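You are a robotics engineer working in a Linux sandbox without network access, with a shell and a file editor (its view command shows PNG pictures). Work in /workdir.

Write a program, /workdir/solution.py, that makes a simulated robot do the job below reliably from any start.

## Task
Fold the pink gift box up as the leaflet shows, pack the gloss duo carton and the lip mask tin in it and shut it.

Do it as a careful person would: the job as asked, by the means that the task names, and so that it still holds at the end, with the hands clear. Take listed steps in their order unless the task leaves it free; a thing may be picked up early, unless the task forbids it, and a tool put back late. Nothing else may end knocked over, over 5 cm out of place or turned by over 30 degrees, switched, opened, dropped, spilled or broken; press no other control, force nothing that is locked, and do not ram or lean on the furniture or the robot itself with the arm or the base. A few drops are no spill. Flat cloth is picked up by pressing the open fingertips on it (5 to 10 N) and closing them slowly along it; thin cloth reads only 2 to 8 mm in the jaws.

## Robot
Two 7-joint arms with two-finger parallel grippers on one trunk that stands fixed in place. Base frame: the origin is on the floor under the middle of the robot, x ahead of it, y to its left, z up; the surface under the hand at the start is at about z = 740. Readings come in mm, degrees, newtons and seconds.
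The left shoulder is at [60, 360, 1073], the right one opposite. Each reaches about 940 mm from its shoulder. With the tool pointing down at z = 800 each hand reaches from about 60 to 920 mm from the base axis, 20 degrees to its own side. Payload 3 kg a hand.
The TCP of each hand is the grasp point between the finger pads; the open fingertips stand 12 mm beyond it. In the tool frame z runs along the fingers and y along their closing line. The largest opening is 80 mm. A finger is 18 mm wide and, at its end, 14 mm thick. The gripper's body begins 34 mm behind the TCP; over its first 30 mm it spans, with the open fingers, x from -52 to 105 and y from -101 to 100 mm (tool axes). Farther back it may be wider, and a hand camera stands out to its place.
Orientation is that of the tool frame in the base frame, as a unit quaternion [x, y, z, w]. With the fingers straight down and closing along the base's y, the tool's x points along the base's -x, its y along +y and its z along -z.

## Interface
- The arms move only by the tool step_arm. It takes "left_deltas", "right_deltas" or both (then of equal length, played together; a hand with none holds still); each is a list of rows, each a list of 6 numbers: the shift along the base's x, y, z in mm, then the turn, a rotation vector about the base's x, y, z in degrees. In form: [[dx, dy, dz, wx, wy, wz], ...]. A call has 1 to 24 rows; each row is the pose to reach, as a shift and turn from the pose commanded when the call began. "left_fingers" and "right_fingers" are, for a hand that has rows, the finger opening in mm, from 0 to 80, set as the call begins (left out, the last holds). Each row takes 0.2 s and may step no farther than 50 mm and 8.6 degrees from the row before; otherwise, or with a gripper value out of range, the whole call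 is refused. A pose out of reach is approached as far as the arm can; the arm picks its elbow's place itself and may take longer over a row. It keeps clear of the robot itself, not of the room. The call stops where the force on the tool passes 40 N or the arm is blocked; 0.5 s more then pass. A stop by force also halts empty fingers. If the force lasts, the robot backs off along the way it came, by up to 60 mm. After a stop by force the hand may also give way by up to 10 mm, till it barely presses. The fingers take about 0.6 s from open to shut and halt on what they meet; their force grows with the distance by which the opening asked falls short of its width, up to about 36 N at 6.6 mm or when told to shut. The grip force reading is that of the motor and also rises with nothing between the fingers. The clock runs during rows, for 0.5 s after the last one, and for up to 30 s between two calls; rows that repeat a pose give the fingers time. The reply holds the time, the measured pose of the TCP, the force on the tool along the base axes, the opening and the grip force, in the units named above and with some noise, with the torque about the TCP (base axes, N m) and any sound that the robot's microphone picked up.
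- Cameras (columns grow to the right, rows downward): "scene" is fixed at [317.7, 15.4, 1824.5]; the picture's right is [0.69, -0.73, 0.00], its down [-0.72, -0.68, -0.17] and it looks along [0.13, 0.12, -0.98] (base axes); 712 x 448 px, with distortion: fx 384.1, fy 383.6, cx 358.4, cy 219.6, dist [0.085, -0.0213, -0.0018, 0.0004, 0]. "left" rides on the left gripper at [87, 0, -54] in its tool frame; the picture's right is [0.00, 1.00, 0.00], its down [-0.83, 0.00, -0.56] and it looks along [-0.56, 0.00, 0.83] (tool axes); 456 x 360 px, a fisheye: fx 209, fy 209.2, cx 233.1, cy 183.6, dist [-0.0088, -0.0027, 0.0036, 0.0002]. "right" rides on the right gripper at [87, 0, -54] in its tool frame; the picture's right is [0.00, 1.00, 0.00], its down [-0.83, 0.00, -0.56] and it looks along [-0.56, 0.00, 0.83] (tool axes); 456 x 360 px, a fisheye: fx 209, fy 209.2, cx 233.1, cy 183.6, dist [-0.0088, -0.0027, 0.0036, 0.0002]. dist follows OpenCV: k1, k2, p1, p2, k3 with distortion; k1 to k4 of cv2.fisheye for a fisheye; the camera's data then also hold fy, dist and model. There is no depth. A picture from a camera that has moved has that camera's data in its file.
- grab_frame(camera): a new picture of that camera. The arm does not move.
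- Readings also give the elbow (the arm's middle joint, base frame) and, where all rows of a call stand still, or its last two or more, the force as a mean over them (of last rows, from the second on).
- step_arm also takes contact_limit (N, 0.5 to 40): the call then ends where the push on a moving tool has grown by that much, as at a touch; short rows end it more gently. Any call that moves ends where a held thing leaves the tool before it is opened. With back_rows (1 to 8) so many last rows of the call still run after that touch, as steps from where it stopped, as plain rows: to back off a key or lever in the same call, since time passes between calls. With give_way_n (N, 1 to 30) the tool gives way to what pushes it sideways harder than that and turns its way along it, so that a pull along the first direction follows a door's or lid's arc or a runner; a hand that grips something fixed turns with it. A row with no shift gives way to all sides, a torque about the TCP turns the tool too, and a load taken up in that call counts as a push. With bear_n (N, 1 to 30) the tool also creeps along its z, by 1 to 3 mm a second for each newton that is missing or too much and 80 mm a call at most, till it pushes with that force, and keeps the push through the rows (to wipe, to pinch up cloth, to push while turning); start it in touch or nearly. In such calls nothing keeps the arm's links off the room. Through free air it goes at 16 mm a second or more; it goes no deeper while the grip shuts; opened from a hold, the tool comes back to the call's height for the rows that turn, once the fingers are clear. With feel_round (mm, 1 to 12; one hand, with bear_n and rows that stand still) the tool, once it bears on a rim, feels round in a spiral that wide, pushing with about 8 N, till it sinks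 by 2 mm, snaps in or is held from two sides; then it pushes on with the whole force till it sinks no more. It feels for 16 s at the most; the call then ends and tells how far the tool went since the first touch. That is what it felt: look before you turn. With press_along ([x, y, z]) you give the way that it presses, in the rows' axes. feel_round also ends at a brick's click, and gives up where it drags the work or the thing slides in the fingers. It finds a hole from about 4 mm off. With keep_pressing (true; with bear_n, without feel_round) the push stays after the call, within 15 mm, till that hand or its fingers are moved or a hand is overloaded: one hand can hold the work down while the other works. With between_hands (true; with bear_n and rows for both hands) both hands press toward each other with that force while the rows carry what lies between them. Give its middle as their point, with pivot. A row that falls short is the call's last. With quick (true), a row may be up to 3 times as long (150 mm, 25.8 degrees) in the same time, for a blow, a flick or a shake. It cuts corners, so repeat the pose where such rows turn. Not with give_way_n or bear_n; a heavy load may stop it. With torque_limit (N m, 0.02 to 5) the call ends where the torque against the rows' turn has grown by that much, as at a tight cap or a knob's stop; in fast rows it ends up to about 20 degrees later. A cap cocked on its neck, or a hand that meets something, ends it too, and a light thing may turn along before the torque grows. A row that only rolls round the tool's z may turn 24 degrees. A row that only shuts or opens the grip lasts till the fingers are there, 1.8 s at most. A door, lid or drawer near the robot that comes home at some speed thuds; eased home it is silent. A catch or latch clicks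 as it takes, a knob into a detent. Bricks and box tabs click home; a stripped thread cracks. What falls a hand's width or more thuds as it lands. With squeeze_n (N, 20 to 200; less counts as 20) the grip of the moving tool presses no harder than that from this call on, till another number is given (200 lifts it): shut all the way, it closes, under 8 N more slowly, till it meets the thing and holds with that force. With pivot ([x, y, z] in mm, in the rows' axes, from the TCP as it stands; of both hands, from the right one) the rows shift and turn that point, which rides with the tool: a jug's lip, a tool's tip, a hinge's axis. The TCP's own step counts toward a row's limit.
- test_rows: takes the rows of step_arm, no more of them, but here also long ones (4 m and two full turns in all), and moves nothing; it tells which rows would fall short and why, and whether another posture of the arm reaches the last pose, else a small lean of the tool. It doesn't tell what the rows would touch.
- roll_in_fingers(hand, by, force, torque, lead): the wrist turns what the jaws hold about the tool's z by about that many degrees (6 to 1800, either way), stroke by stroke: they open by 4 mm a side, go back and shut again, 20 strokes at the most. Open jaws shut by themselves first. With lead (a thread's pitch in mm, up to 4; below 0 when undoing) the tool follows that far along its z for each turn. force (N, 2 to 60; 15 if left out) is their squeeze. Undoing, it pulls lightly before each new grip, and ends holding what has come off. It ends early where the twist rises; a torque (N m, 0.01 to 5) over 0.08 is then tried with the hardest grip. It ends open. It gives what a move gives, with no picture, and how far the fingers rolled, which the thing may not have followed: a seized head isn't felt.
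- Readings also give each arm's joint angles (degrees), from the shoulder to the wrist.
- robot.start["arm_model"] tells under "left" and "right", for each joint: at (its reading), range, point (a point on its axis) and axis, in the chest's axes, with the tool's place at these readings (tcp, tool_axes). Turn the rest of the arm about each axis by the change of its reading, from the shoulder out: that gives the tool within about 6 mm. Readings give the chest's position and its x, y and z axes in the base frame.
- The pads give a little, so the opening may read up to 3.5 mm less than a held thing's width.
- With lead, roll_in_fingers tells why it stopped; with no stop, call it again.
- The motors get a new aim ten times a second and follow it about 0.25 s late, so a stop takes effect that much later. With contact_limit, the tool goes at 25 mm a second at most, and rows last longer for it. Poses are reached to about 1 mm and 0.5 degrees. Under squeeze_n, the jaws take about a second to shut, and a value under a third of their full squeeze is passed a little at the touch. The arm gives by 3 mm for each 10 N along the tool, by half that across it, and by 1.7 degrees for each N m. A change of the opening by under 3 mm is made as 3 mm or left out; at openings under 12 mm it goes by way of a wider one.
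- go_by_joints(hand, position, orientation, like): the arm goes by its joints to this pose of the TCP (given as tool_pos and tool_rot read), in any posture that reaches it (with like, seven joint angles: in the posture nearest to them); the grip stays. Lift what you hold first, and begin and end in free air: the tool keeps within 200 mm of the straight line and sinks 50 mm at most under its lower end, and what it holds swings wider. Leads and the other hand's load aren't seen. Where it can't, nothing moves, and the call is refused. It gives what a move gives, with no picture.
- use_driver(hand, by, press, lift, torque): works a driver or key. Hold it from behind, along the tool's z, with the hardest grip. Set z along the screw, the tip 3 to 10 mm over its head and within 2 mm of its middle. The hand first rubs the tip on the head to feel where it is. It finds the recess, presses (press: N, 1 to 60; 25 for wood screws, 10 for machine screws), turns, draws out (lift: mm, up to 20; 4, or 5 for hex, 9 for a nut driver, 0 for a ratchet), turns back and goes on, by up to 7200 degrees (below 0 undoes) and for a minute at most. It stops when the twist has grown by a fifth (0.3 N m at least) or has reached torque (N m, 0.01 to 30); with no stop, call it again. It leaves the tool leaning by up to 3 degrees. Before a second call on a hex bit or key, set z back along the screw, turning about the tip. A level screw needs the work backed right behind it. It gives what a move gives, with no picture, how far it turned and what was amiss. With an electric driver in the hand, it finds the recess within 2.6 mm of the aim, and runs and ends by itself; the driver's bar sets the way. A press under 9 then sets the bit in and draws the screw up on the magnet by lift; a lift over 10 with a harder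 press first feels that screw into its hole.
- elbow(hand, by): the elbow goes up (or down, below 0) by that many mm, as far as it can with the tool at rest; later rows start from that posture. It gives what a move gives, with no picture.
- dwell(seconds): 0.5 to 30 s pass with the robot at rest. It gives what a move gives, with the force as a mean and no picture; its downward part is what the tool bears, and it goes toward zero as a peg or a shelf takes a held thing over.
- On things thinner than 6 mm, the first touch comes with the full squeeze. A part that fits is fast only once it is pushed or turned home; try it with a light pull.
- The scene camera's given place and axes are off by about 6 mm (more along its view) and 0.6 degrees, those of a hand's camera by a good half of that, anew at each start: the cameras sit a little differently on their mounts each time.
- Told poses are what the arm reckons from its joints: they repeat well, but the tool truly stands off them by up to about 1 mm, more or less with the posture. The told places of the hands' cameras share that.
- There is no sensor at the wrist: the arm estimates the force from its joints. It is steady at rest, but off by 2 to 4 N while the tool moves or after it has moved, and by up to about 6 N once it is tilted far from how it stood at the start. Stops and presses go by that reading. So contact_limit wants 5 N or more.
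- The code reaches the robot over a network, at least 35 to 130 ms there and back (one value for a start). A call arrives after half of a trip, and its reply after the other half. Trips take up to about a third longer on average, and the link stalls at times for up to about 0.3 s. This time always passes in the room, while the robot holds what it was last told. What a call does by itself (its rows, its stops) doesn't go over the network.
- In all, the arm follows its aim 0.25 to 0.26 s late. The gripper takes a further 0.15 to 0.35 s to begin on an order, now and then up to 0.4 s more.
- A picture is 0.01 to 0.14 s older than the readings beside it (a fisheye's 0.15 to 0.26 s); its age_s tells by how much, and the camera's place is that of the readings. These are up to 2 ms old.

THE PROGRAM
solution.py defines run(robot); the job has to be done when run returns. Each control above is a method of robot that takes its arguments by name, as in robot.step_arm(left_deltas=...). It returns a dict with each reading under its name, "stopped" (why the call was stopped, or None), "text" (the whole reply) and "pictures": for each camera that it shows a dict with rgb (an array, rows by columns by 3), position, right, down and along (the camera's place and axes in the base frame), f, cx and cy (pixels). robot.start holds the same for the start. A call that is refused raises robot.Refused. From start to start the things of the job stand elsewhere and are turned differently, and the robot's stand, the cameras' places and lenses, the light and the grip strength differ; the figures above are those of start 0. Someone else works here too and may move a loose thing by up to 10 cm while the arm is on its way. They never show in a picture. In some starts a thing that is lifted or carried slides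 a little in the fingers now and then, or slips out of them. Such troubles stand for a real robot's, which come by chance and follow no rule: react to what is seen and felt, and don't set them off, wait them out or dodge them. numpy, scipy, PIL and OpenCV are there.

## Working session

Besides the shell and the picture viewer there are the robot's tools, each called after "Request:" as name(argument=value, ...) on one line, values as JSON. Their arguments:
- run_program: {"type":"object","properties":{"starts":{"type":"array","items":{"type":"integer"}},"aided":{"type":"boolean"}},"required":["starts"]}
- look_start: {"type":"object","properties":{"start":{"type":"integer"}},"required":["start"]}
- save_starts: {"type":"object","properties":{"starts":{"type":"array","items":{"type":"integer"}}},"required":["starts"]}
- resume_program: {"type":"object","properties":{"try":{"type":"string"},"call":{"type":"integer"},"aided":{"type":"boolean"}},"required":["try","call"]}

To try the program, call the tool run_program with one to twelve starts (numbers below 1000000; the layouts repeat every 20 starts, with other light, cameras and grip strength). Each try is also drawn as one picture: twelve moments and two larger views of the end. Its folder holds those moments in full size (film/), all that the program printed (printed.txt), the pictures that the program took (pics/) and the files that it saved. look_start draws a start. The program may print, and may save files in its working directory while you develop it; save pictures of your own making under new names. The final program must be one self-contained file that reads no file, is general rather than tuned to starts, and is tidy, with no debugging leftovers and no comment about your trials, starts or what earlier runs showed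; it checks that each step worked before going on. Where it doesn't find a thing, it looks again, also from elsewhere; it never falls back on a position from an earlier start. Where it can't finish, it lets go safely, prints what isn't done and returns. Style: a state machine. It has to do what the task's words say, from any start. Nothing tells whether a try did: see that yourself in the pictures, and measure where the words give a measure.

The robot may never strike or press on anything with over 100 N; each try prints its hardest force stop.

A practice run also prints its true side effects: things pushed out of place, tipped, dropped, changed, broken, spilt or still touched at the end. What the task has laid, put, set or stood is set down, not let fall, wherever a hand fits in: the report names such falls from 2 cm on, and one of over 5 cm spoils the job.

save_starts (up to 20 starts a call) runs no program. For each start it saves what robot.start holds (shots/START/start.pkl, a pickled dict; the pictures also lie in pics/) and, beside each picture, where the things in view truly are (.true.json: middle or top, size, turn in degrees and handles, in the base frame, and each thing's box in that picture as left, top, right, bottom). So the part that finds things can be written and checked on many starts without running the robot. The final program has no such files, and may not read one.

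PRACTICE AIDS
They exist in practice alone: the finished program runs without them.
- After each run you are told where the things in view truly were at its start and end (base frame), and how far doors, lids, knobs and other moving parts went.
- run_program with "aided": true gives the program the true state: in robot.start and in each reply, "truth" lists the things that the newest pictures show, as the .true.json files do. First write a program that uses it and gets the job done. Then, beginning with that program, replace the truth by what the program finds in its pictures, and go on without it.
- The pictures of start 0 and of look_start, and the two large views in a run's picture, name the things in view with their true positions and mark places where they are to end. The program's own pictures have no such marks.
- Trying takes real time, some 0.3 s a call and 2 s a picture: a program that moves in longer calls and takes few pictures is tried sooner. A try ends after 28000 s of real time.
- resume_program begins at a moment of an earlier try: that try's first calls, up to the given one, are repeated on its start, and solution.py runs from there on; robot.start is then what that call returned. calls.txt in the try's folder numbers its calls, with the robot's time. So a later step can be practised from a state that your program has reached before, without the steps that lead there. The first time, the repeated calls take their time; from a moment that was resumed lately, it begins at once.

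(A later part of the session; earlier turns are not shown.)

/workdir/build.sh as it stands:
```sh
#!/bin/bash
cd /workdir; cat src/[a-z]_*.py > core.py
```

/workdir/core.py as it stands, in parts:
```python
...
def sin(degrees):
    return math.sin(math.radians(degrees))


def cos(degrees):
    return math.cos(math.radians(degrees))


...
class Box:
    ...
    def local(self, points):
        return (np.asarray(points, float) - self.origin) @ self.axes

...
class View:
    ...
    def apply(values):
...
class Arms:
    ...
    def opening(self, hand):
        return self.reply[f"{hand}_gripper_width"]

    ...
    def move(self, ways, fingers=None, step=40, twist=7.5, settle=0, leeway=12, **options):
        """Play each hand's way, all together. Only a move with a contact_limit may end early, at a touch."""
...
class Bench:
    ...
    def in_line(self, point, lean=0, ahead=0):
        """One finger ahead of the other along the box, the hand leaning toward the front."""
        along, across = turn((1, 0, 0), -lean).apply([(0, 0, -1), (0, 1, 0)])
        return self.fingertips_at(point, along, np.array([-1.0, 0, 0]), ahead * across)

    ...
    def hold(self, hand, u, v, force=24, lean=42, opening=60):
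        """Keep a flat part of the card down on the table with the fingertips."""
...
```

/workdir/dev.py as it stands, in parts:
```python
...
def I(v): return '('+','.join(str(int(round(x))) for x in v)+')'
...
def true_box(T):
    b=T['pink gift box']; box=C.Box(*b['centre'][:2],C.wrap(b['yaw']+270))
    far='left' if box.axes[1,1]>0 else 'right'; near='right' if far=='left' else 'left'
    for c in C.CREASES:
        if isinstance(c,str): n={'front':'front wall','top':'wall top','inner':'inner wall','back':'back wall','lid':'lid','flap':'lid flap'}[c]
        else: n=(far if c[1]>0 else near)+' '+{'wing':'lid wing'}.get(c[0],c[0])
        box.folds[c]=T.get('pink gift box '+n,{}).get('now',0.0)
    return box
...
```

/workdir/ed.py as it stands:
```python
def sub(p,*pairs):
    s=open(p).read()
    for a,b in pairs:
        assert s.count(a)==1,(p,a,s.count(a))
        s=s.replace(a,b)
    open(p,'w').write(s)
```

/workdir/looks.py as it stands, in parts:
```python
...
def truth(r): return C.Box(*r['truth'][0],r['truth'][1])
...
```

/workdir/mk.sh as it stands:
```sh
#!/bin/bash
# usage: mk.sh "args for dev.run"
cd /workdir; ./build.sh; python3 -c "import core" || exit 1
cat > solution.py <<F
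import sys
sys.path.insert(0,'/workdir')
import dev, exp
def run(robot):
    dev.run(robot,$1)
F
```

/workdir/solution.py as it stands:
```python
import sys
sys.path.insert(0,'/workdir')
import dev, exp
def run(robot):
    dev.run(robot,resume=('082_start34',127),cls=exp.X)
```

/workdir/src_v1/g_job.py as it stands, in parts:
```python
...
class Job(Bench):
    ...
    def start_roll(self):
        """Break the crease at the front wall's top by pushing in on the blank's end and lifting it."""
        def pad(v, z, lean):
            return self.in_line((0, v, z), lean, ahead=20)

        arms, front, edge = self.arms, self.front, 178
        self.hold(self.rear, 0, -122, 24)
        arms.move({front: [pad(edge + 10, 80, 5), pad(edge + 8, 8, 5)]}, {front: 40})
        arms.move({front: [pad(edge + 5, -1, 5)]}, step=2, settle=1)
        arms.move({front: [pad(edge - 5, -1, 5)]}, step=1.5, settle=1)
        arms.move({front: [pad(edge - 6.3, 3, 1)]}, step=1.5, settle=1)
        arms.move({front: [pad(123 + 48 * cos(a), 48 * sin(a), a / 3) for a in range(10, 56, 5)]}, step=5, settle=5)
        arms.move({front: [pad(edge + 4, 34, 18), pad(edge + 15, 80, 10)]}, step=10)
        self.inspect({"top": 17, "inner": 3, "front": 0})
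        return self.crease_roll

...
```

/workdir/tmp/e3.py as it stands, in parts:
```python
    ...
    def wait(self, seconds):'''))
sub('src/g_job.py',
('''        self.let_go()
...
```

```bash
cd /workdir && grep -h "T=" runs/07[6-9]*/log.txt runs/08[0-2]*/log.txt | grep -E "I=" | awk '{print $0}' | grep -E " T=(1|2|3|[0-9])[0-9]?/" | cut -c1-120 | head -50; for r in runs/079* runs/082*; do echo $r $(grep -A6 "start_roll" $r/log.txt | grep -o " T=[-0-9]*/[-0-9]*" | head -3); done
```

```text
  153 err[ 0.5 -0.3 -0.3] moved 2 F=-1/0 T=17/16 I=3/2
  170 err[ 0.7  1.  -0.3] moved 0 F=3/1 T=77/78 I=4/4
  210 err[ 1.   0.1 -0.1] moved 0 F=88/89 T=68/80 I=97/98 sn=90/89 sf=89/89
  161 err[-0.4 -1.2 -0.5] moved 1 F=2/-0 T=16/17 I=3/4
  178 err[-0.6 -1.6 -0.4] moved 0 F=5/1 T=76/78 I=4/6
  219 err[-0.3 -0.6 -0.5] moved 1 F=90/89 T=93/82 I=97/97 sn=90/89 sf=89/89
  139 err[ 0.9 -0.3  0.3] moved 2 F=-0/-0 T=17/16 I=3/4
  156 err[ 0.8 -0.2  0.3] moved 0 F=4/1 T=77/78 I=4/6
  208 err[ 1.  -0.3  0.4] moved 1 F=88/89 T=74/81 I=97/98 sn=89/89 sf=90/89
  160 err[0.  0.7 0.1] moved 2 F=1/1 T=17/16 I=3/5
  177 err[0.2 0.9 0.2] moved 1 F=5/1 T=76/78 I=4/7
  222 err[0.3 1.3 0. ] moved 2 F=87/89 T=74/82 I=97/96 sn=90/89 sf=89/89
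  153 err[ 0.2 -1.1  0. ] moved 2 F=2/0 T=15/17 I=3/3
  171 err[-0.7 -1.2  0.1] moved 0 F=4/1 T=75/78 I=4/5
  233 err[-0.4 -1.1  0.4] moved 1 F=90/89 T=74/80 I=97/99 sn=90/89 sf=90/89
  152 err[-0.  -1.2  0.2] moved 2 F=2/-0 T=14/16 I=3/3
  169 err[ 0.  -1.3  0.2] moved 1 F=4/1 T=76/78 I=4/6
  211 err[ 0.1 -1.1 -0.6] moved 1 F=90/89 T=93/81 I=97/98 sn=90/89 sf=89/89 3s
  165 err[-0.  -0.9 -0.5] moved 2 F=1/1 T=18/17 I=3/5
  182 err[ 0.3  0.2 -0.4] moved 0 F=4/1 T=77/77 I=4/6
  224 err[ 0.1 -1.2 -0.5] moved 1 F=88/89 T=74/81 I=97/98 sn=89/89 sf=90/89
  149 err[0.2 0.9 0.2] moved 3 F=1/0 T=16/15 I=3/5
  166 err[-0.5  1.1  0.1] moved 1 F=5/1 T=76/78 I=4/7
  209 err[-0.5  1.3  0.2] moved 2 F=88/89 T=67/83 I=97/96 sn=89/89 sf=90/89 3s
  153 err[0.3 0.6 0.2] moved 2 F=-0/0 T=18/16 I=3/4
  170 err[0.3 0.4 0.2] moved 1 F=3/1 T=77/77 I=4/7
  214 err[ 0.2 -0.2  0.4] moved 2 F=89/89 T=74/81 I=97/98 sn=89/89 sf=89/89
  152 err[0.9 0.6 0.1] moved 2 F=3/1 T=14/16 I=3/3
  169 err[1.4 0.5 0. ] moved 0 F=3/1 T=76/77 I=4/5
  208 err[1.6 0.6 0.1] moved 1 F=87/89 T=74/80 I=97/99 sn=89/89 sf=89/89
  159 err[-0.2 -0.8 -0.4] moved 2 F=2/-0 T=14/16 I=3/4
  176 err[ 0.2 -1.2 -0.4] moved 1 F=4/1 T=76/78 I=4/6
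  219 err[-0.4 -1.  -0.2] moved 0 F=91/89 T=93/80 I=97/98 sn=90/89 sf=89/89 3s
  371 err[-0.3 -0.5 -0.3] moved 1 T=83/95 I=96/84 B=50/90 L=34/35
  398 err[ 0.5 -0.9 -0.5] moved 3 T=83/95 I=96/84 B=88/87 L=92/94 P=64/85 3s
  152 err[0.1 1.2 0.3] moved 3 F=1/1 T=17/15 I=3/6
  169 err[0.3 1.4 0.2] moved 2 F=5/1 T=77/77 I=4/8
  210 err[0.4 1.8 0.1] moved 2 F=89/89 T=67/80 I=97/99 sn=89/89 sf=90/89 3s
  366 err[0.7 0.6 0.5] moved 1 T=83/95 I=96/84 B=50/90 L=32/35
  392 err[-0.8 -1.1  0.2] moved 4 T=83/95 I=96/84 B=87/87 L=93/94 P=-24/85 3s
  154 err[-0.2 -0.8 -0.3] moved 2 F=1/1 T=16/17 I=3/4
  170 err[ 0.  -0.9 -0.3] moved 1 F=2/1 T=76/77 I=4/5
  214 err[-0.  -0.6 -0.2] moved 1 F=89/89 T=93/81 I=97/98 sn=89/89 sf=90/89 3s
  376 err[-0.7 -0.7  0.4] moved 0 T=83/95 I=96/84 B=49/90 L=34/34
  402 err[ 0.5 -0.6 -0.3] moved 4 T=83/95 I=96/84 B=89/87 L=92/95 P=66/84 3s
  154 err[ 0.6 -0.1  0.1] moved 2 F=0/0 T=15/15 I=3/4
  171 err[ 0.7 -0.1  0.1] moved 0 F=4/1 T=76/76 I=4/6
  228 err[ 1.  -0.4  0.5] moved 1 F=89/89 T=74/80 I=97/99 sn=89/89 sf=90/89
  378 err[ 1.   0.2 -0.6] moved 1 T=83/95 I=96/84 B=49/90 L=34/35
  404 err[ 1.4  0.1 -0.3] moved 3 T=83/95 I=96/84 B=88/87 L=93/95 P=65/85 3s
runs/079_start20 T=15/17 T=75/78 T=63/63
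runs/079_start22 T=14/16 T=76/78 T=61/63
runs/079_start25 T=18/17 T=77/77 T=62/63
runs/079_start27 T=16/15 T=76/78 T=61/61
runs/079_start29 T=18/16 T=77/77 T=61/62
runs/079_start30 T=14/16 T=76/77 T=64/65
runs/082_start22 T=14/16 T=76/78 T=62/63
runs/082_start27 T=17/15 T=77/77 T=61/60
runs/082_start31
runs/082_start32 T=15/15 T=76/76 T=64/63
runs/082_start33 T=17/16 T=75/76 T=63/64
runs/082_start34 T=1/-1 T=0/-0 T=0/-1
runs/082_start35 T=16/16 T=75/77 T=62/62
runs/082_start36 T=16/17 T=75/78 T=63/64
runs/082_start37
runs/082_start38 T=16/16 T=75/77 T=61/60
```

```bash
cd /workdir && cat runs/083_start34/printed.txt | cut -c1-250 | head -40; cat runs/084_start34/printed.txt | cut -c1-400; grep -n "start_roll" -A8 runs/082_start31/log.txt | cut -c1-150; cat > exp.py <<'E'
import dev, numpy as np
from core import *
class X(dev.Dev):
    def tell(self,tag):
        P=self.arms.robot; P.grab_frame(camera=self.front); t=dev.true_box(P.truth); r=P.last; h=self.front
        p=np.array(r[h+'_tool_pos'])+Rotation.from_quat(r[h+'_tool_rot']).apply([0,0,12])
        return f"{tag}:T{t.folds['top']:.1f} I{t.folds['inner']:.1f} F{t.folds['front']:.1f} v{self.box.local(t.origin)[1]:.1f} f{dev.I((np.array(r[h+'_force'])@self.box.axes)[1:])} p{self.box.local(p)[1:]}"
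    def start_roll(self):
        def pad(v, z, lean):
            return self.in_line((0, v, z), lean, ahead=20)
        arms, front, edge = self.arms, self.front, 178
        self.hold(self.rear, 0, -122)
        arms.move({front: [pad(edge + 10, 80, 5), pad(edge + 8, 8, 5)]}, {front: 40})
        arms.move({front: [pad(edge + 5, -1, 5)]}, step=2, settle=1); print(self.tell('down'))
        arms.move({front: [pad(edge - 5, -1, 5)]}, step=1.5, settle=1); print(self.tell('in'))
        arms.move({front: [pad(edge - 6.3, 3, 1)]}, step=1.5, settle=1); print(self.tell('3'))
        for a in range(10, 56, 5):
            arms.move({front: [pad(123 + 48 * cos(a), 48 * sin(a), a / 3)]}, step=5, settle=1); print(self.tell(a))
        raise SystemExit
E
./mk.sh "resume=('082_start34',127),cls=exp.X"
```

```text
[127] t=228 start_roll (563,28,91)
     128 F (29,187,152) (-1,-4,1) w80 g0 L (0,-116,83) (2,-1,-2) w60 g0 F=0 T=1 I=-0 (0,1) t0
     132 L (0,-115,15) (1,-1,0) w60 g0 F=0 T=1 I=-0 (0,0) t0
     135 L (1,-115,9) (-1,-2,9) w59 g0 F=0 T=1 I=-0 (0,0) t0
     138 L (1,-115,9) (-4,-3,17) w59 g0 F=0 T=1 I=-0 (0,0) t0
     141 L (1,-115,9) (-5,-3,22) w59 g0 F=0 T=1 I=-0 (0,0) t0
     145 F (0,167,11) (-1,-3,0) w40 g0 F=0 T=1 I=-0 (0,1) t0
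     148 F (0,164,3) (-3,0,3) w40 g0 F=0 T=1 I=-0 (0,1) t0
     151 F (0,157,3) (-1,8,6) w41 g3 F=-0 T=0 I=-0 (1,1) t0
     154 F (0,156,3) (-1,9,-3) w42 g4 F=-0 T=1 I=1 (1,1) t0
     157 F (0,133,46) (-1,-1,0) w40 g0 L (2,-116,8) (-2,-5,22) w59 g0 F=0 T=-1 I=-1 (2,0) t0
     160 F (0,174,84) (-1,-1,-2) w40 g0 F=0 T=-1 I=-1 (2,0) t0
[127] t=228 start_roll (563,28,91)
old 0:T0.5 I-0.0 F-0.0(7,5) 3:T0.8 I1.5 F-0.0(11,0) 5.5:T0.8 I1.5 F1.4(8,-4) 8.3:T1.4 I1.5 F2.6(8,0) 12.4:T3.3 I2.9 F3.6(10,0)
lean 0:T1.0 I1.1 F0.5(6,5) 1:T1.0 I1.1 F0.5(8,1) 2.5:T1.0 I1.1 F0.5(6,0) 4:T1.0 I1.1 F0.9(5,-2) 6:T1.0 I1.1 F1.3(6,-2) 9:T1.0 I1.1 F2.1(4,-1) 13:T1.7 I1.2 F3.5(7,-1)
110:[137] t=244 start_roll (484,34,90)
111-   # 138 ['head pan, tilt: [9.2, 50.8]']
112-   # 140 ['head pan, tilt: [9.2, 50.8]']
113-   # 141 ['head pan, tilt: [9.2, 50.8]']
114-   # 142 ['head pan, tilt: [9.2, 50.8]']
115-   # 143 ['head pan, tilt: [9.2, 50.8]']
116-   # 144 ['head pan, tilt: [9.2, 50.8]']
117-   # 146 ['head pan, tilt: [9.2, 50.8]']
118-   # 147 ['head pan, tilt: [9.2, 50.8]']
```

Request:
resume_program(try="082_start34", call=127, aided=true)

```text
start 34: the program ran to its end; ended at 255 s after 34 calls; force stops 0; side effects: gift box inner is still touched; gift box back is still touched; picture: runs/085_start34/film.png
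truly, at the start (base frame, mm): pink gift box middle [618.0, 93.0, 741.0], turned -150.0 degrees; gloss duo carton middle [650.0, 458.0, 749.0], turned -35.0 degrees; pink gift box inside top [619.0, 92.0, 743.0], turned -150.0 degrees; lip mask tin middle [585.0, -233.0, 749.0], turned -124.0 degrees; pink gift box right lid wing middle [633.0, -137.0, 741.0], turned to 0.0 degrees (shut 90.0, open 0.0); pink gift box inner wall middle [539.0, 227.0, 741.0], turned to 0.0 degrees (shut 90.0, open 0.0); pink gift box wall top middle [552.0, 205.0, 741.0], turned to -0.0 degrees (shut 90.0, open 0.0); pink gift box right back ear middle [572.0, -54.0, 741.0], turned to 0.0 degrees (shut 90.0, open 0.0); pink gift box lid middle [721.0, -82.0, 741.0], turned to 0.0 degrees (shut 90.0, open 0.0); pink gift box lid flap middle [769.0, -164.0, 741.0], turned to 0.0 degrees (shut 90.0, open 0.0); pink gift box left front ear middle [663.0, 243.0, 741.0], turned to -0.0 degrees (shut 90.0, open 0.0); pink gift box front wall middle [565.0, 183.0, 741.0], turned to -0.0 degrees (shut 90.0, open 0.0); pink gift box back wall middle [671.0, 3.0, 741.0], turned to -0.0 degrees (shut 90.0, open 0.0); pink gift box right front ear middle [466.0, 128.0, 741.0], turned to -0.0 degrees (shut 90.0, open 0.0); pink gift box right side middle [520.0, 35.0, 741.0], turned to 0.0 degrees (shut 90.0, open 0.0); pink gift box left lid wing middle [812.0, -32.0, 741.0], turned to 0.0 degrees (shut 90.0, open 0.0)
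truly, at the end (base frame, mm): pink gift box middle [564.0, 28.0, 741.0], turned -179.0 degrees; gloss duo carton middle [650.0, 458.0, 749.0], turned -35.0 degrees; pink gift box inside top [565.0, 26.0, 743.0], turned -179.0 degrees; pink gift box back wall middle [566.0, -77.0, 741.0], turned to -0.1 degrees (shut 90.0, open 0.0); pink gift box inner wall middle [563.0, 172.0, 764.0], turned to 17.3 degrees (shut 90.0, open 0.0); pink gift box wall top middle [563.0, 157.0, 744.0], turned to 39.0 degrees (shut 90.0, open 0.0); pink gift box front wall middle [563.0, 132.0, 741.0], turned to -0.0 degrees (shut 90.0, open 0.0); pink gift box lid middle [567.0, -176.0, 742.0], turned to 0.5 degrees (shut 90.0, open 0.0); pink gift box right back ear middle [497.0, -53.0, 766.0], turned to 84.9 degrees (shut 90.0, open 0.0); pink gift box left back ear middle [637.0, -52.0, 769.0], turned to 84.5 degrees (shut 90.0, open 0.0); pink gift box right front ear middle [498.0, 107.0, 767.0], turned to 86.2 degrees (shut 90.0, open 0.0); pink gift box left front ear middle [632.0, 109.0, 770.0], turned to 84.9 degrees (shut 90.0, open 0.0); pink gift box right lid wing middle [462.0, -180.0, 742.0], turned to 0.3 degrees (shut 90.0, open 0.0); pink gift box left lid wing middle [671.0, -177.0, 742.0], turned to 0.3 degrees (shut 90.0, open 0.0); pink gift box right side middle [471.0, 27.0, 764.0], turned to 83.9 degrees (shut 90.0, open 0.0); pink gift box left side middle [661.0, 29.0, 764.0], turned to 77.0 degrees (shut 90.0, open 0.0)
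truly, parts that move: pink gift box right lid wing turns from 90 (shut) to 0 (open) degrees: 0 at the start, 0 to 0.3 on the way, 0.3 at the end; pink gift box inner wall turns from 90 (shut) to 0 (open) degrees: 0 at the start, 0 to 17.3 on the way, 17.3 at the end; pink gift box wall top turns from 90 (shut) to 0 (open) degrees: -0 at the start, -0 to 39 on the way, 39 at the end; pink gift box right back ear turns from 90 (shut) to 0 (open) degrees: 0 at the start, 0 to 85 on the way, 84.9 at the end; pink gift box lid turns from 90 (shut) to 0 (open) degrees: 0 at the start, 0 to 0.5 on the way, 0.5 at the end; pink gift box lid flap turns from 90 (shut) to 0 (open) degrees: 0 at the start, 0 to 0.2 on the way, 0.2 at the end; pink gift box left front ear turns from 90 (shut) to 0 (open) degrees: -0 at the start, -0 to 84.9 on the way, 84.9 at the end; pink gift box front wall turns from 90 (shut) to 0 (open) degrees: -0 at the start, -0 to 5.7 on the way, -0 at the end
[127] t=228 start_roll (563,28,91)
down:T0.6 I-0.0 F0.0 v0.5 f(-2,7) p[163.8   3. ]
in:T0.5 I-0.0 F-0.0 v0.5 f(8,4) p[156.6   3. ]
3:T0.8 I1.7 F-0.0 v0.5 f(11,0) p[156.2   3.1]
10:T1.5 I1.7 F2.5 v0.5 f(7,-3) p[155.4   8.8]
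15:T3.1 I2.7 F3.6 v0.5 f(11,-1) p[154.7  13.3]
20:T4.9 I4.4 F4.7 v-0.5 f(10,-2) p[153.5  18.4]
25:T7.6 I7.0 F5.0 v-0.5 f(9,-1) p[152.3  23.7]
30:T9.7 I9.0 F5.7 v-0.5 f(10,1) p[151.2  28.5]
35:T12.4 I12.0 F5.1 v-0.5 f(13,2) p[148.8  32.3]
40:T15.5 I14.8 F4.9 v-0.5 f(11,2) p[146.4  36.8]
45:T24.9 I16.5 F1.9 v-0.5 f(8,4) p[142.8  40.5]
50:T32.4 I17.3 F0.6 v-0.5 f(8,2) p[139.1  44.4]
55:T39.0 I17.3 F-0.0 v-0.5 f(7,4) p[135.  48.]
```

```bash
cd /workdir && cat > exp.py <<'E'
import dev, numpy as np
from core import *
class X(dev.Dev):
    def tell(self,tag):
        P=self.arms.robot; P.grab_frame(camera=self.front); t=dev.true_box(P.truth); r=P.last; h=self.front
        p=np.array(r[h+'_tool_pos'])+Rotation.from_quat(r[h+'_tool_rot']).apply([0,0,12])
        return f"{tag}:T{t.folds['top']:.1f} I{t.folds['inner']:.1f} F{t.folds['front']:.1f} v{self.box.local(t.origin)[1]:.1f} f{dev.I((np.array(r[h+'_force'])@self.box.axes)[1:])}"
    def start_roll(self):
        def pad(v, z, lean):
            return self.in_line((0, v, z), lean, ahead=20)
        arms, front, edge = self.arms, self.front, 178
        self.hold(self.rear, 0, -122)
        arms.move({front: [pad(edge + 10, 80, 5), pad(edge + 8, 8, 5)]}, {front: 40})
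        for step,deep,l0,gain in ((5,0,5,1/3),(3,0,5,1/3),(2,0,5,1/3),(1,0,5,1/3),(5,0,2,1/3),(2,0,2,1/3),(5,0,2,1),(2,0,2,1),(2,2,2,1),(5,0,5,1/3)):
            arms.move({front: [pad(edge + 5, -1, l0)]}, step=2, settle=1)
            arms.move({front: [pad(edge - 5-deep, -1, l0)]}, step=1.5, settle=1); a=self.tell('in')
            arms.move({front: [pad(edge - 6.3-deep, 3, 1)]}, step=1.5, settle=1); b=self.tell('3')
            arms.move({front: [pad(123-deep + 48 * cos(a), 48 * sin(a), (a-5) *gain+1.6) for a in (10,15,20)]}, step=step, settle=1); print(step,deep,l0,round(gain,1),a,b,self.tell(20))
            arms.move({front: [pad(edge + 8, 16, 5)]}, step=5)
        raise SystemExit
E
./mk.sh "resume=('082_start34',127),cls=exp.X"
```

```text
(no output)
```

Request:
resume_program(try="082_start34", call=127, aided=true)

```text
start 34: the program ran to its end; ended at 342 s after 89 calls; force stops 0; side effects: gift box back is still touched; picture: runs/086_start34/film.png
truly, at the start (base frame, mm): pink gift box middle [618.0, 93.0, 741.0], turned -150.0 degrees; gloss duo carton middle [650.0, 458.0, 749.0], turned -35.0 degrees; pink gift box inside top [619.0, 92.0, 743.0], turned -150.0 degrees; lip mask tin middle [585.0, -233.0, 749.0], turned -124.0 degrees; pink gift box right lid wing middle [633.0, -137.0, 741.0], turned to 0.0 degrees (shut 90.0, open 0.0); pink gift box inner wall middle [539.0, 227.0, 741.0], turned to 0.0 degrees (shut 90.0, open 0.0); pink gift box wall top middle [552.0, 205.0, 741.0], turned to -0.0 degrees (shut 90.0, open 0.0); pink gift box right back ear middle [572.0, -54.0, 741.0], turned to 0.0 degrees (shut 90.0, open 0.0); pink gift box lid middle [721.0, -82.0, 741.0], turned to 0.0 degrees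 (shut 90.0, open 0.0); pink gift box lid flap middle [769.0, -164.0, 741.0], turned to 0.0 degrees (shut 90.0, open 0.0); pink gift box left front ear middle [663.0, 243.0, 741.0], turned to -0.0 degrees (shut 90.0, open 0.0); pink gift box front wall middle [565.0, 183.0, 741.0], turned to -0.0 degrees (shut 90.0, open 0.0); pink gift box back wall middle [671.0, 3.0, 741.0], turned to -0.0 degrees (shut 90.0, open 0.0); pink gift box right front ear middle [466.0, 128.0, 741.0], turned to -0.0 degrees (shut 90.0, open 0.0); pink gift box right side middle [520.0, 35.0, 741.0], turned to 0.0 degrees (shut 90.0, open 0.0); pink gift box left lid wing middle [812.0, -32.0, 741.0], turned to 0.0 degrees (shut 90.0, open 0.0)
truly, at the end (base frame, mm): pink gift box middle [565.0, 28.0, 741.0], turned -179.0 degrees; gloss duo carton middle [650.0, 458.0, 749.0], turned -35.0 degrees; pink gift box inside top [565.0, 26.0, 743.0], turned -179.0 degrees; pink gift box back wall middle [566.0, -76.0, 741.0], turned to -0.1 degrees (shut 90.0, open 0.0); pink gift box inner wall middle [563.0, 183.0, 743.0], turned to 1.2 degrees (shut 90.0, open 0.0); pink gift box wall top middle [563.0, 158.0, 742.0], turned to 1.1 degrees (shut 90.0, open 0.0); pink gift box front wall middle [564.0, 132.0, 742.0], turned to 0.5 degrees (shut 90.0, open 0.0); pink gift box lid middle [567.0, -175.0, 742.0], turned to 0.6 degrees (shut 90.0, open 0.0); pink gift box right back ear middle [497.0, -53.0, 766.0], turned to 84.9 degrees (shut 90.0, open 0.0); pink gift box left back ear middle [638.0, -52.0, 769.0], turned to 84.4 degrees (shut 90.0, open 0.0); pink gift box right front ear middle [498.0, 107.0, 767.0], turned to 86.0 degrees (shut 90.0, open 0.0); pink gift box left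 front ear middle [633.0, 109.0, 770.0], turned to 84.8 degrees (shut 90.0, open 0.0); pink gift box left lid wing middle [671.0, -177.0, 742.0], turned to 0.3 degrees (shut 90.0, open 0.0); pink gift box right lid wing middle [463.0, -180.0, 742.0], turned to 0.3 degrees (shut 90.0, open 0.0); pink gift box right side middle [471.0, 27.0, 764.0], turned to 83.8 degrees (shut 90.0, open 0.0); pink gift box left side middle [661.0, 29.0, 764.0], turned to 77.0 degrees (shut 90.0, open 0.0)
truly, parts that move: pink gift box right lid wing turns from 90 (shut) to 0 (open) degrees: 0 at the start, 0 to 0.3 on the way, 0.3 at the end; pink gift box inner wall turns from 90 (shut) to 0 (open) degrees: 0 at the start, 0 to 5 on the way, 1.2 at the end; pink gift box wall top turns from 90 (shut) to 0 (open) degrees: -0 at the start, -0.2 to 5.6 on the way, 1.1 at the end; pink gift box right back ear turns from 90 (shut) to 0 (open) degrees: 0 at the start, 0 to 85 on the way, 84.9 at the end; pink gift box lid turns from 90 (shut) to 0 (open) degrees: 0 at the start, 0 to 0.6 on the way, 0.6 at the end; pink gift box lid flap turns from 90 (shut) to 0 (open) degrees: 0 at the start, 0 to 0.2 on the way, 0.2 at the end; pink gift box left front ear turns from 90 (shut) to 0 (open) degrees: -0 at the start, -0 to 84.9 on the way, 84.8 at the end; pink gift box front wall turns from 90 (shut) to 0 (open) degrees: -0 at the start, -0 to 6 on the way, 0.5 at the end
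[127] t=228 start_roll (563,28,91)
5 0 5 0.3 in:T0.6 I-0.0 F-0.0 v0.5 f(8,5) 3:T0.9 I1.5 F0.1 v0.5 f(8,-3) 20:T5.6 I5.0 F4.5 v-0.5 f(9,-1)
3 0 5 0.3 in:T1.0 I1.0 F0.4 v-0.5 f(6,6) 3:T2.0 I2.7 F-0.0 v-0.5 f(9,0) 20:T5.3 I4.7 F5.6 v-0.5 f(12,0)
2 0 5 0.3 in:T1.1 I1.1 F0.5 v-0.5 f(5,4) 3:T2.4 I2.7 F-0.0 v-0.5 f(7,0) 20:T5.3 I4.7 F5.8 v-0.5 f(10,-2)
1 0 5 0.3 in:T1.1 I1.2 F0.5 v-0.5 f(3,4) 3:T2.3 I3.0 F0.0 v-0.5 f(6,-1) 20:T5.5 I4.8 F5.9 v-0.5 f(8,0)
5 0 2 0.3 in:T-0.1 I0.2 F-0.0 v-0.5 f(4,7) 3:T-0.0 I0.3 F-0.0 v-0.5 f(7,-1) 20:T-0.1 I0.2 F-0.0 v-0.5 f(-2,-2)
2 0 2 0.3 in:T-0.2 I0.2 F-0.0 v-0.5 f(6,4) 3:T0.1 I0.6 F0.2 v-0.5 f(6,-2) 20:T0.8 I0.6 F1.1 v-0.5 f(-1,0)
5 0 2 1 in:T-0.2 I0.2 F-0.0 v-0.5 f(4,2) 3:T0.2 I0.7 F0.3 v-0.5 f(5,-3) 20:T0.5 I0.7 F0.9 v-0.5 f(-1,-1)
2 0 2 1 in:T-0.2 I0.2 F-0.0 v-0.5 f(4,4) 3:T0.0 I0.7 F0.3 v-0.5 f(6,-2) 20:T0.6 I0.7 F0.7 v-0.5 f(-1,0)
2 2 2 1 in:T-0.2 I0.3 F-0.0 v-0.5 f(10,3) 3:T0.2 I0.7 F0.3 v-0.5 f(7,-1) 20:T0.6 I0.7 F0.6 v-0.5 f(-1,0)
5 0 5 0.3 in:T0.6 I0.7 F0.6 v-0.5 f(6,7) 3:T1.8 I2.2 F0.5 v-0.5 f(5,-2) 20:T5.5 I4.8 F6.0 v-0.5 f(7,0)
```

```bash
cd /workdir && cat > exp.py <<'E'
import dev, numpy as np
from core import *
class X(dev.Dev):
    def tell(self,tag):
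        P=self.arms.robot; P.grab_frame(camera=self.front); t=dev.true_box(P.truth); r=P.last; h=self.front
        p=np.array(r[h+'_tool_pos'])+Rotation.from_quat(r[h+'_tool_rot']).apply([0,0,12])
        F,T,I=t.folds['front'],t.folds['top'],t.folds['inner']
        return f"{tag}:{45*sin(F)+7*sin(F+T)+44*sin(F+T+I):.1f} f{dev.I((np.array(r[h+'_force'])@self.box.axes)[1:])}"
    def start_roll(self):
        def pad(v, z, lean, o):
            return self.in_line((0, v, z), lean, ahead=o/2)
        arms, front, edge = self.arms, self.front, 178
        self.hold(self.rear, 0, -122)
        arms.move({front: [pad(edge + 10, 80, 5,40), pad(edge + 8, 8, 5,40)]}, {front: 40})
        for o,step,deep,l0,l1 in ((40,5,0,5,1),(78,5,0,3,1),(78,5,0,3,3),(78,2,0,3,6),(78,5,2,3,1),(78,5,2,3,3),(78,5,0,2,0),(40,5,0,5,5),(40,5,0,8,8),(40,5,2,5,1),(78,5,3,5,5)):
            arms.move({front: [pad(edge + 8, 12, 0,40),pad(edge + 8, 0, 0,40)]}, {front: 40},step=5,settle=2)
            arms.move({front: [pad(edge + 8, 10, l0,o)]}, {front: o},settle=3); c=self.tell('rest')
            arms.move({front: [pad(edge + 5, -1, l0,o)]}, step=2, settle=1)
            arms.move({front: [pad(edge - 5-deep, -1, l0,o)]}, step=1.5, settle=1); a=self.tell('in')
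            arms.move({front: [pad(edge - 6.3-deep, 3, l1,o)]}, step=1.5, settle=1); b=self.tell('z3')
            arms.move({front: [pad(123-deep + 48 * cos(a), 48 * sin(a), l1+(a-5)/3,o) for a in (10,15)]}, step=step, settle=1); print(o,step,deep,l0,l1,c,a,b,self.tell('z12.4'),f'w{arms.opening(front):.0f}')
            arms.move({front: [pad(edge + 8, 13, 5,o)]}, step=5)
        raise SystemExit
E
./mk.sh "resume=('082_start34',127),cls=exp.X"
```

```text
(no output)
```

Request:
resume_program(try="082_start34", call=127, aided=true)

```text
start 34: the program ran to its end; ended at 375 s after 129 calls; force stops 0; side effects: gift box back is still touched; picture: runs/087_start34/film.png
truly, at the start (base frame, mm): pink gift box middle [618.0, 93.0, 741.0], turned -150.0 degrees; gloss duo carton middle [650.0, 458.0, 749.0], turned -35.0 degrees; pink gift box inside top [619.0, 92.0, 743.0], turned -150.0 degrees; lip mask tin middle [585.0, -233.0, 749.0], turned -124.0 degrees; pink gift box right lid wing middle [633.0, -137.0, 741.0], turned to 0.0 degrees (shut 90.0, open 0.0); pink gift box inner wall middle [539.0, 227.0, 741.0], turned to 0.0 degrees (shut 90.0, open 0.0); pink gift box wall top middle [552.0, 205.0, 741.0], turned to -0.0 degrees (shut 90.0, open 0.0); pink gift box right back ear middle [572.0, -54.0, 741.0], turned to 0.0 degrees (shut 90.0, open 0.0); pink gift box lid middle [721.0, -82.0, 741.0], turned to 0.0 degrees (shut 90.0, open 0.0); pink gift box lid flap middle [769.0, -164.0, 741.0], turned to 0.0 degrees (shut 90.0, open 0.0); pink gift box left front ear middle [663.0, 243.0, 741.0], turned to -0.0 degrees (shut 90.0, open 0.0); pink gift box front wall middle [565.0, 183.0, 741.0], turned to -0.0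 degrees (shut 90.0, open 0.0); pink gift box back wall middle [671.0, 3.0, 741.0], turned to -0.0 degrees (shut 90.0, open 0.0); pink gift box right front ear middle [466.0, 128.0, 741.0], turned to -0.0 degrees (shut 90.0, open 0.0); pink gift box right side middle [520.0, 35.0, 741.0], turned to 0.0 degrees (shut 90.0, open 0.0); pink gift box left lid wing middle [812.0, -32.0, 741.0], turned to 0.0 degrees (shut 90.0, open 0.0)
truly, at the end (base frame, mm): pink gift box middle [565.0, 27.0, 741.0], turned -179.0 degrees; gloss duo carton middle [650.0, 458.0, 749.0], turned -35.0 degrees; pink gift box inside top [565.0, 25.0, 743.0], turned -179.0 degrees; pink gift box inner wall middle [563.0, 182.0, 743.0], turned to 1.1 degrees (shut 90.0, open 0.0); pink gift box back wall middle [566.0, -77.0, 741.0], turned to -0.1 degrees (shut 90.0, open 0.0); pink gift box wall top middle [563.0, 157.0, 742.0], turned to 1.1 degrees (shut 90.0, open 0.0); pink gift box front wall middle [563.0, 131.0, 742.0], turned to 0.5 degrees (shut 90.0, open 0.0); pink gift box lid middle [568.0, -176.0, 742.0], turned to 0.6 degrees (shut 90.0, open 0.0); pink gift box right back ear middle [497.0, -55.0, 767.0], turned to 84.8 degrees (shut 90.0, open 0.0); pink gift box left back ear middle [638.0, -53.0, 769.0], turned to 84.4 degrees (shut 90.0, open 0.0); pink gift box right front ear middle [498.0, 106.0, 767.0], turned to 86.0 degrees (shut 90.0, open 0.0); pink gift box left front ear middle [633.0, 109.0, 770.0], turned to 84.7 degrees (shut 90.0, open 0.0); pink gift box left lid wing middle [672.0, -178.0, 742.0], turned to 0.3 degrees (shut 90.0, open 0.0); pink gift box right lid wing middle [464.0, -181.0, 742.0], turned to 0.3 degrees (shut 90.0, open 0.0); pink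 gift box right side middle [471.0, 25.0, 764.0], turned to 83.8 degrees (shut 90.0, open 0.0); pink gift box left side middle [661.0, 28.0, 764.0], turned to 77.0 degrees (shut 90.0, open 0.0)
truly, parts that move: pink gift box right lid wing turns from 90 (shut) to 0 (open) degrees: 0 at the start, 0 to 0.3 on the way, 0.3 at the end; pink gift box inner wall turns from 90 (shut) to 0 (open) degrees: 0 at the start, 0 to 3.4 on the way, 1.1 at the end; pink gift box wall top turns from 90 (shut) to 0 (open) degrees: -0 at the start, -0.2 to 3.9 on the way, 1.1 at the end; pink gift box right back ear turns from 90 (shut) to 0 (open) degrees: 0 at the start, 0 to 85 on the way, 84.8 at the end; pink gift box lid turns from 90 (shut) to 0 (open) degrees: 0 at the start, 0 to 0.6 on the way, 0.6 at the end; pink gift box lid flap turns from 90 (shut) to 0 (open) degrees: 0 at the start, 0 to 0.2 on the way, 0.2 at the end; pink gift box left front ear turns from 90 (shut) to 0 (open) degrees: -0 at the start, -0 to 84.9 on the way, 84.7 at the end; pink gift box front wall turns from 90 (shut) to 0 (open) degrees: -0 at the start, -0.1 to 4.2 on the way, 0.5 at the end
[127] t=228 start_roll (563,28,91)
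40 5 0 5 1 rest:-0.1 f(-1,-1) in:-0.1 f(7,4) z3:1.4 f(10,0) z12.4:11.3 f(9,0) w42
78 5 0 3 1 rest:-0.1 f(-1,-2) in:-0.2 f(8,5) z3:2.0 f(8,-2) z12.4:12.1 f(8,-1) w80
78 5 0 3 3 rest:0.1 f(0,-1) in:0.1 f(6,4) z3:0.1 f(7,-1) z12.4:2.2 f(9,-3) w80
78 2 0 3 6 rest:-0.1 f(1,0) in:-0.2 f(6,2) z3:-0.2 f(4,-2) z12.4:2.2 f(7,-2) w80
78 5 2 3 1 rest:-0.0 f(-1,-1) in:-0.0 f(8,4) z3:1.8 f(11,1) z12.4:12.1 f(11,-2) w80
78 5 2 3 3 rest:-0.0 f(-1,-2) in:-0.0 f(7,3) z3:-0.0 f(8,-2) z12.4:2.0 f(8,-2) w80
78 5 0 2 0 rest:-0.0 f(0,-2) in:0.2 f(4,4) z3:2.7 f(6,1) z12.4:6.7 f(6,-2) w80
40 5 0 5 5 rest:-0.0 f(-1,-2) in:-0.0 f(5,5) z3:-0.0 f(6,-1) z12.4:4.1 f(7,0) w42
40 5 0 8 8 rest:-0.1 f(-1,-1) in:-0.2 f(5,6) z3:-0.2 f(5,-1) z12.4:-0.2 f(-2,-1) w40
40 5 2 5 1 rest:-0.1 f(-2,0) in:-0.1 f(7,3) z3:1.7 f(10,1) z12.4:11.5 f(11,-2) w42
78 5 3 5 5 rest:-0.0 f(-1,0) in:-0.0 f(9,6) z3:0.5 f(11,1) z12.4:12.0 f(11,0) w80
```

```bash
cd /workdir && cat > exp.py <<'E'
import dev, numpy as np
from core import *
class X(dev.Dev):
    def tell(self,tag):
        P=self.arms.robot; P.grab_frame(camera=self.front); t=dev.true_box(P.truth); r=P.last; h=self.front
        F,T,I=t.folds['front'],t.folds['top'],t.folds['inner']
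        return f"{tag}:{45*sin(F)+7*sin(F+T)+44*sin(F+T+I):.1f} T{T:.1f} z{P.truth['pink gift box']['centre'][2]-740:.1f} f{dev.I((np.array(r[h+'_force'])@self.box.axes)[1:])}"
    def start_roll(self):
        def pad(v, z, lean, o):
            return self.in_line((0, v, z), lean, ahead=o/2)
        arms, front, edge = self.arms, self.front, 178
        self.hold(self.rear, 0, -122)
        arms.move({front: [pad(edge + 10, 80, 5,40), pad(edge + 8, 8, 5,40)]}, {front: 40})
        for o,deep,l0,l1,z1,l2 in ((78,0,3,3,3,3),(78,0,3,-2,4,-2),(78,2,3,-2,4,-2),(78,-2,3,-2,4,-2),(78,0,3,-1,4,-1),(78,0,3,-3,4,-5),(78,4,3,-2,4,-2),(40,0,5,-1,4,-2),(78,0,3,-2,4,-2)):
            arms.move({front: [pad(edge + 8, 12, 0,40),pad(edge + 8, 0, 0,40)]}, {front: 40},step=5,settle=2)
            arms.move({front: [pad(edge + 8, 10, l0,o)]}, {front: o},settle=3)
            arms.move({front: [pad(edge + 5, -1, l0,o)]}, step=2, settle=1)
            arms.move({front: [pad(edge - 5-deep, -1, l0,o)]}, step=1.5, settle=1); a=self.tell('in')
            arms.move({front: [pad(edge - 6.3-deep, z1, l1,o)]}, step=1.5, settle=1); b=self.tell('z1')
            arms.move({front: [pad(123-deep + 48 * cos(a), 48 * sin(a), l2,o) for a in (10,15,20)]}, step=5, settle=1); print(o,deep,l0,l1,z1,l2,a,b,self.tell('z16.4'),f'w{arms.opening(front):.0f}')
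            arms.move({front: [pad(edge + 8, 17, 5,o)]}, step=5)
        raise SystemExit
E
./mk.sh "resume=('082_start34',127),cls=exp.X"
```

```text
(no output)
```

Request:
resume_program(try="082_start34", call=127, aided=true)

```text
start 34: the program ran to its end; ended at 350 s after 98 calls; force stops 0; side effects: gift box back is still touched; picture: runs/088_start34/film.png
truly, at the start (base frame, mm): pink gift box middle [618.0, 93.0, 741.0], turned -150.0 degrees; gloss duo carton middle [650.0, 458.0, 749.0], turned -35.0 degrees; pink gift box inside top [619.0, 92.0, 743.0], turned -150.0 degrees; lip mask tin middle [585.0, -233.0, 749.0], turned -124.0 degrees; pink gift box right lid wing middle [633.0, -137.0, 741.0], turned to 0.0 degrees (shut 90.0, open 0.0); pink gift box inner wall middle [539.0, 227.0, 741.0], turned to 0.0 degrees (shut 90.0, open 0.0); pink gift box wall top middle [552.0, 205.0, 741.0], turned to -0.0 degrees (shut 90.0, open 0.0); pink gift box right back ear middle [572.0, -54.0, 741.0], turned to 0.0 degrees (shut 90.0, open 0.0); pink gift box lid middle [721.0, -82.0, 741.0], turned to 0.0 degrees (shut 90.0, open 0.0); pink gift box lid flap middle [769.0, -164.0, 741.0], turned to 0.0 degrees (shut 90.0, open 0.0); pink gift box left front ear middle [663.0, 243.0, 741.0], turned to -0.0 degrees (shut 90.0, open 0.0); pink gift box front wall middle [565.0, 183.0, 741.0], turned to -0.0 degrees (shut 90.0, open 0.0); pink gift box back wall middle [671.0, 3.0, 741.0], turned to -0.0 degrees (shut 90.0, open 0.0); pink gift box right front ear middle [466.0, 128.0, 741.0], turned to -0.0 degrees (shut 90.0, open 0.0); pink gift box right side middle [520.0, 35.0, 741.0], turned to 0.0 degrees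 (shut 90.0, open 0.0); pink gift box left lid wing middle [812.0, -32.0, 741.0], turned to 0.0 degrees (shut 90.0, open 0.0)
truly, at the end (base frame, mm): pink gift box middle [565.0, 26.0, 741.0], turned -179.0 degrees; gloss duo carton middle [650.0, 458.0, 749.0], turned -35.0 degrees; pink gift box inside top [565.0, 25.0, 743.0], turned -179.0 degrees; pink gift box back wall middle [566.0, -78.0, 741.0], turned to -0.1 degrees (shut 90.0, open 0.0); pink gift box inner wall middle [562.0, 182.0, 742.0], turned to 0.5 degrees (shut 90.0, open 0.0); pink gift box wall top middle [562.0, 156.0, 742.0], turned to 0.8 degrees (shut 90.0, open 0.0); pink gift box front wall middle [563.0, 131.0, 742.0], turned to -0.0 degrees (shut 90.0, open 0.0); pink gift box lid middle [568.0, -177.0, 742.0], turned to 0.6 degrees (shut 90.0, open 0.0); pink gift box right back ear middle [497.0, -55.0, 766.0], turned to 84.8 degrees (shut 90.0, open 0.0); pink gift box left back ear middle [638.0, -53.0, 769.0], turned to 84.4 degrees (shut 90.0, open 0.0); pink gift box right front ear middle [498.0, 105.0, 767.0], turned to 86.0 degrees (shut 90.0, open 0.0); pink gift box left front ear middle [632.0, 108.0, 770.0], turned to 84.8 degrees (shut 90.0, open 0.0); pink gift box left lid wing middle [672.0, -178.0, 742.0], turned to 0.3 degrees (shut 90.0, open 0.0); pink gift box right lid wing middle [464.0, -182.0, 742.0], turned to 0.3 degrees (shut 90.0, open 0.0); pink gift box right side middle [471.0, 25.0, 764.0], turned to 83.8 degrees (shut 90.0, open 0.0); pink gift box left side middle [661.0, 28.0, 764.0], turned to 77.0 degrees (shut 90.0, open 0.0)
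truly, parts that move: pink gift box right lid wing turns from 90 (shut) to 0 (open) degrees: 0 at the start, 0 to 0.3 on the way, 0.3 at the end; pink gift box inner wall turns from 90 (shut) to 0 (open) degrees: 0 at the start, 0 to 5.7 on the way, 0.5 at the end; pink gift box wall top turns from 90 (shut) to 0 (open) degrees: -0 at the start, -0.2 to 6.2 on the way, 0.8 at the end; pink gift box right back ear turns from 90 (shut) to 0 (open) degrees: 0 at the start, 0 to 85 on the way, 84.8 at the end; pink gift box lid turns from 90 (shut) to 0 (open) degrees: 0 at the start, 0 to 0.6 on the way, 0.6 at the end; pink gift box lid flap turns from 90 (shut) to 0 (open) degrees: 0 at the start, 0 to 0.2 on the way, 0.2 at the end; pink gift box left front ear turns from 90 (shut) to 0 (open) degrees: -0 at the start, -0 to 84.9 on the way, 84.8 at the end; pink gift box front wall turns from 90 (shut) to 0 (open) degrees: -0 at the start, -0.1 to 5.4 on the way, -0 at the end
[127] t=228 start_roll (563,28,91)
78 0 3 3 3 3 in:-0.1 T-0.0 z2.0 f(6,2) z1:-0.1 T-0.0 z2.0 f(8,-3) z16.4:15.8 T4.4 z1.0 f(10,-1) w80
78 0 3 -2 4 -2 in:-0.0 T-0.2 z2.0 f(6,4) z1:4.9 T3.0 z1.0 f(11,6) z16.4:15.6 T5.4 z1.0 f(11,0) w80
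78 2 3 -2 4 -2 in:-0.0 T-0.2 z2.0 f(7,4) z1:5.0 T3.1 z1.0 f(11,6) z16.4:15.8 T6.2 z1.0 f(13,0) w80
78 -2 3 -2 4 -2 in:-0.2 T-0.2 z2.0 f(4,2) z1:0.5 T0.3 z1.0 f(4,3) z16.4:0.5 T0.3 z1.0 f(1,-2) w78
78 0 3 -1 4 -1 in:-0.0 T-0.2 z2.0 f(4,4) z1:3.8 T2.2 z1.0 f(8,2) z16.4:15.2 T4.5 z1.0 f(10,0) w80
78 0 3 -3 4 -5 in:-0.0 T-0.2 z2.0 f(5,5) z1:5.9 T3.6 z1.0 f(9,6) z16.4:14.9 T4.7 z1.0 f(10,-2) w80
78 4 3 -2 4 -2 in:-0.2 T-0.2 z2.0 f(12,5) z1:5.3 T3.3 z1.0 f(17,8) z16.4:15.2 T5.5 z1.0 f(15,1) w80
40 0 5 -1 4 -2 in:0.1 T-0.1 z2.0 f(7,9) z1:0.4 T-0.0 z1.0 f(0,0) z16.4:0.4 T-0.0 z1.0 f(0,-3) w40
78 0 3 -2 4 -2 in:0.1 T-0.2 z1.0 f(8,6) z1:1.1 T0.8 z1.0 f(5,6) z16.4:1.1 T0.8 z1.0 f(0,-3) w78
```

```bash
cd /workdir && sed -n '/pack/,$p' runs/082_start33/log.txt | cut -c1-200 | head -40; sed -n '310,345p' runs/082_start33/calls.txt | cut -c1-210
```

```text
[309] t=562 pack (492,170,91)
  346 err[0.7 0.2 0. ] moved 119  2s
!! 346 pack: the box is away from its station [1036]
     346 F (24,304,152) (-2,1,0) w80 g0 L (31,-294,152) (0,0,1) w80 g0
[346] t=624 recover (496,51,90)
[350] t=630 move_box (496,52,90)
  352 err[ 0.8 -2.2  0.3] moved 3  1s
   # 353 ['stopped in row 5 (left hand): the force on the tool passed its limit at 44 N (the readings are from ']
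!! 353 move_box: the arm stopped in row 5 (left hand): the force on the tool passed its limit at 44 N (the readings are from af [861, 855, 625]
     353 F (2,78,59) (-1,2,4) w40 g0 L (28,-412,152) (0,0,0) w80 g0
[353] t=637 recover (496,49,90)
[357] t=643 move_box (496,49,90)
  359 err[ 0.5 -1.7  0. ] moved 3  1s
   # 360 ['stopped in row 5 (left hand): the force on the tool passed its limit at 44 N (the readings are from ']
!! 360 move_box: the arm stopped in row 5 (left hand): the force on the tool passed its limit at 44 N (the readings are from af [861, 855, 625]
     360 F (2,78,60) (-1,2,5) w40 g1 L (31,-412,152) (0,1,0) w80 g0
[360] t=650 recover (496,46,90)
[364] t=656 move_box (497,47,90)
  366 err[ 0.8 -1.4 -0.1] moved 2  1s
   # 367 ['stopped in row 5 (left hand): the force on the tool passed its limit at 52 N (the readings are from ']
!! 367 move_box: the arm stopped in row 5 (left hand): the force on the tool passed its limit at 52 N (the readings are from af [861, 855, 625]
     367 F (3,79,60) (-1,1,6) w40 g0 L (31,-412,152) (0,-1,-1) w80 g0
[367] t=663 recover (497,45,90)
[371] t=669 move_box (497,45,90)
  373 err[ 0.8 -1.3 -0.1] moved 2  1s
   # 374 ['stopped in row 5 (left hand): the force on the tool passed its limit at 43 N (the readings are from ']
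!! 374 move_box: the arm stopped in row 5 (left hand): the force on the tool passed its limit at 43 N (the readings are from af [861, 855, 625]
     374 F (3,78,60) (0,0,4) w40 g0 L (30,-413,152) (-2,0,1) w80 g0
[374] t=676 recover (497,44,90)
[378] t=682 move_box (498,44,90)
  380 err[ 0.4 -0.9 -0.3] moved 2  1s
   # 381 ['stopped in row 5 (left hand): the force on the tool passed its limit at 44 N (the readings are from ']
!! 381 move_box: the arm stopped in row 5 (left hand): the force on the tool passed its limit at 44 N (the readings are from af [861, 855, 625]
     381 F (2,78,60) (0,3,5) w40 g1 L (30,-412,152) (0,0,2) w80 g0
[381] t=689 recover (497,42,90)
[385] t=695 move_box (498,42,89)
  387 err[ 1.1 -0.6 -0.5] moved 2  1s
   # 388 ['stopped in row 5 (left hand): the force on the tool passed its limit at 52 N (the readings are from ']
!! 388 move_box: the arm stopped in row 5 (left hand): the force on the tool passed its limit at 52 N (the readings are from af [861, 855, 625]
     388 F (2,77,61) (-1,1,5) w40 g0 L (31,-412,152) (-1,0,0) w80 g0
310 566.8 s step_arm
311 566.9 s grab_frame
312 568.5 s step_arm
313 568.6 s grab_frame
314 569.8 s step_arm
315 572.6 s step_arm
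316 575.6 s step_arm
317 576.8 s step_arm
318 580.6 s step_arm
319 580.6 s grab_frame
320 581.9 s step_arm
321 583.8 s step_arm
322 585.5 s step_arm
323 587.2 s step_arm
324 589.4 s step_arm
325 590.5 s step_arm
326 594.3 s step_arm
327 594.4 s grab_frame
328 598.0 s step_arm
329 598.0 s grab_frame
330 599.3 s step_arm
331 602.0 s step_arm
332 605.0 s step_arm
333 606.2 s step_arm
334 607.2 s step_arm
335 608.1 s step_arm
336 609.9 s step_arm
337 610.9 s step_arm
338 612.9 s step_arm
339 614.0 s step_arm
340 617.8 s step_arm
341 617.9 s grab_frame
342 620.1 s step_arm
343 620.2 s grab_frame
344 624.2 s step_arm
345 624.3 s grab_frame
```

```bash
cd /workdir && cat > /tmp/e1.py <<'E'
from ed import sub
sub('src/g_job.py',('''            return self.in_line((0, v, z), lean, ahead=20)

        if self.box.folds["top"] > 9:''','''            return self.in_line((0, v, z), lean, ahead=40)

        if self.box.folds["top"] > 9:'''),
('''        """Break the crease at the front wall's top by pushing in on the blank's end and lifting it."""''',
'''        """Break the crease at the front wall's top: one finger pushes in on the blank's end and lifts it,
        while the other at first keeps the front wall down."""'''),
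('''        arms.move({front: [pad(edge + 10, 80, 5), pad(edge + 8, 8, 5)]}, {front: 40})
        arms.move({front: [pad(edge + 5, -1, 5)]}, step=2, settle=1)
        arms.move({front: [pad(edge - 5 - again, -1, 5)]}, step=1.5, settle=1)
        arms.move({front: [pad(edge - 6.3 - again, 3, 1)]}, step=1.5, settle=1)
        arms.move({front: [pad(123 - again + 48 * cos(a), 48 * sin(a), a / 3) for a in range(10, 56, 5)]}, step=5, settle=5)
''','''        arc = [pad(120 - again + a / 18 + 48 * cos(a), 48 * sin(a), max(-2, a / 2 - 12)) for a in range(10, 56, 5)]
        arms.move({front: [pad(edge + 10, 80, 3), pad(edge + 8, 10, 3)]}, {front: 80})
        arms.move({front: [pad(edge + 5, -1, 3)]}, step=2, settle=1)
        arms.move({front: [pad(edge - 7 - again, -1, 3)]}, step=1.5, settle=1)
        arms.move({front: [pad(edge - 9 - again, 4, -2)]}, step=1.5, settle=1)
        arms.move({front: arc}, step=5, settle=5)
'''))
E
PYTHONPATH=. python3 /tmp/e1.py; ./mk.sh "resume=('082_start34',127),stop='raise_front',loud=('start_roll',),watch={'start_roll':('front','top','inner')}"
```

```text
(no output)
```

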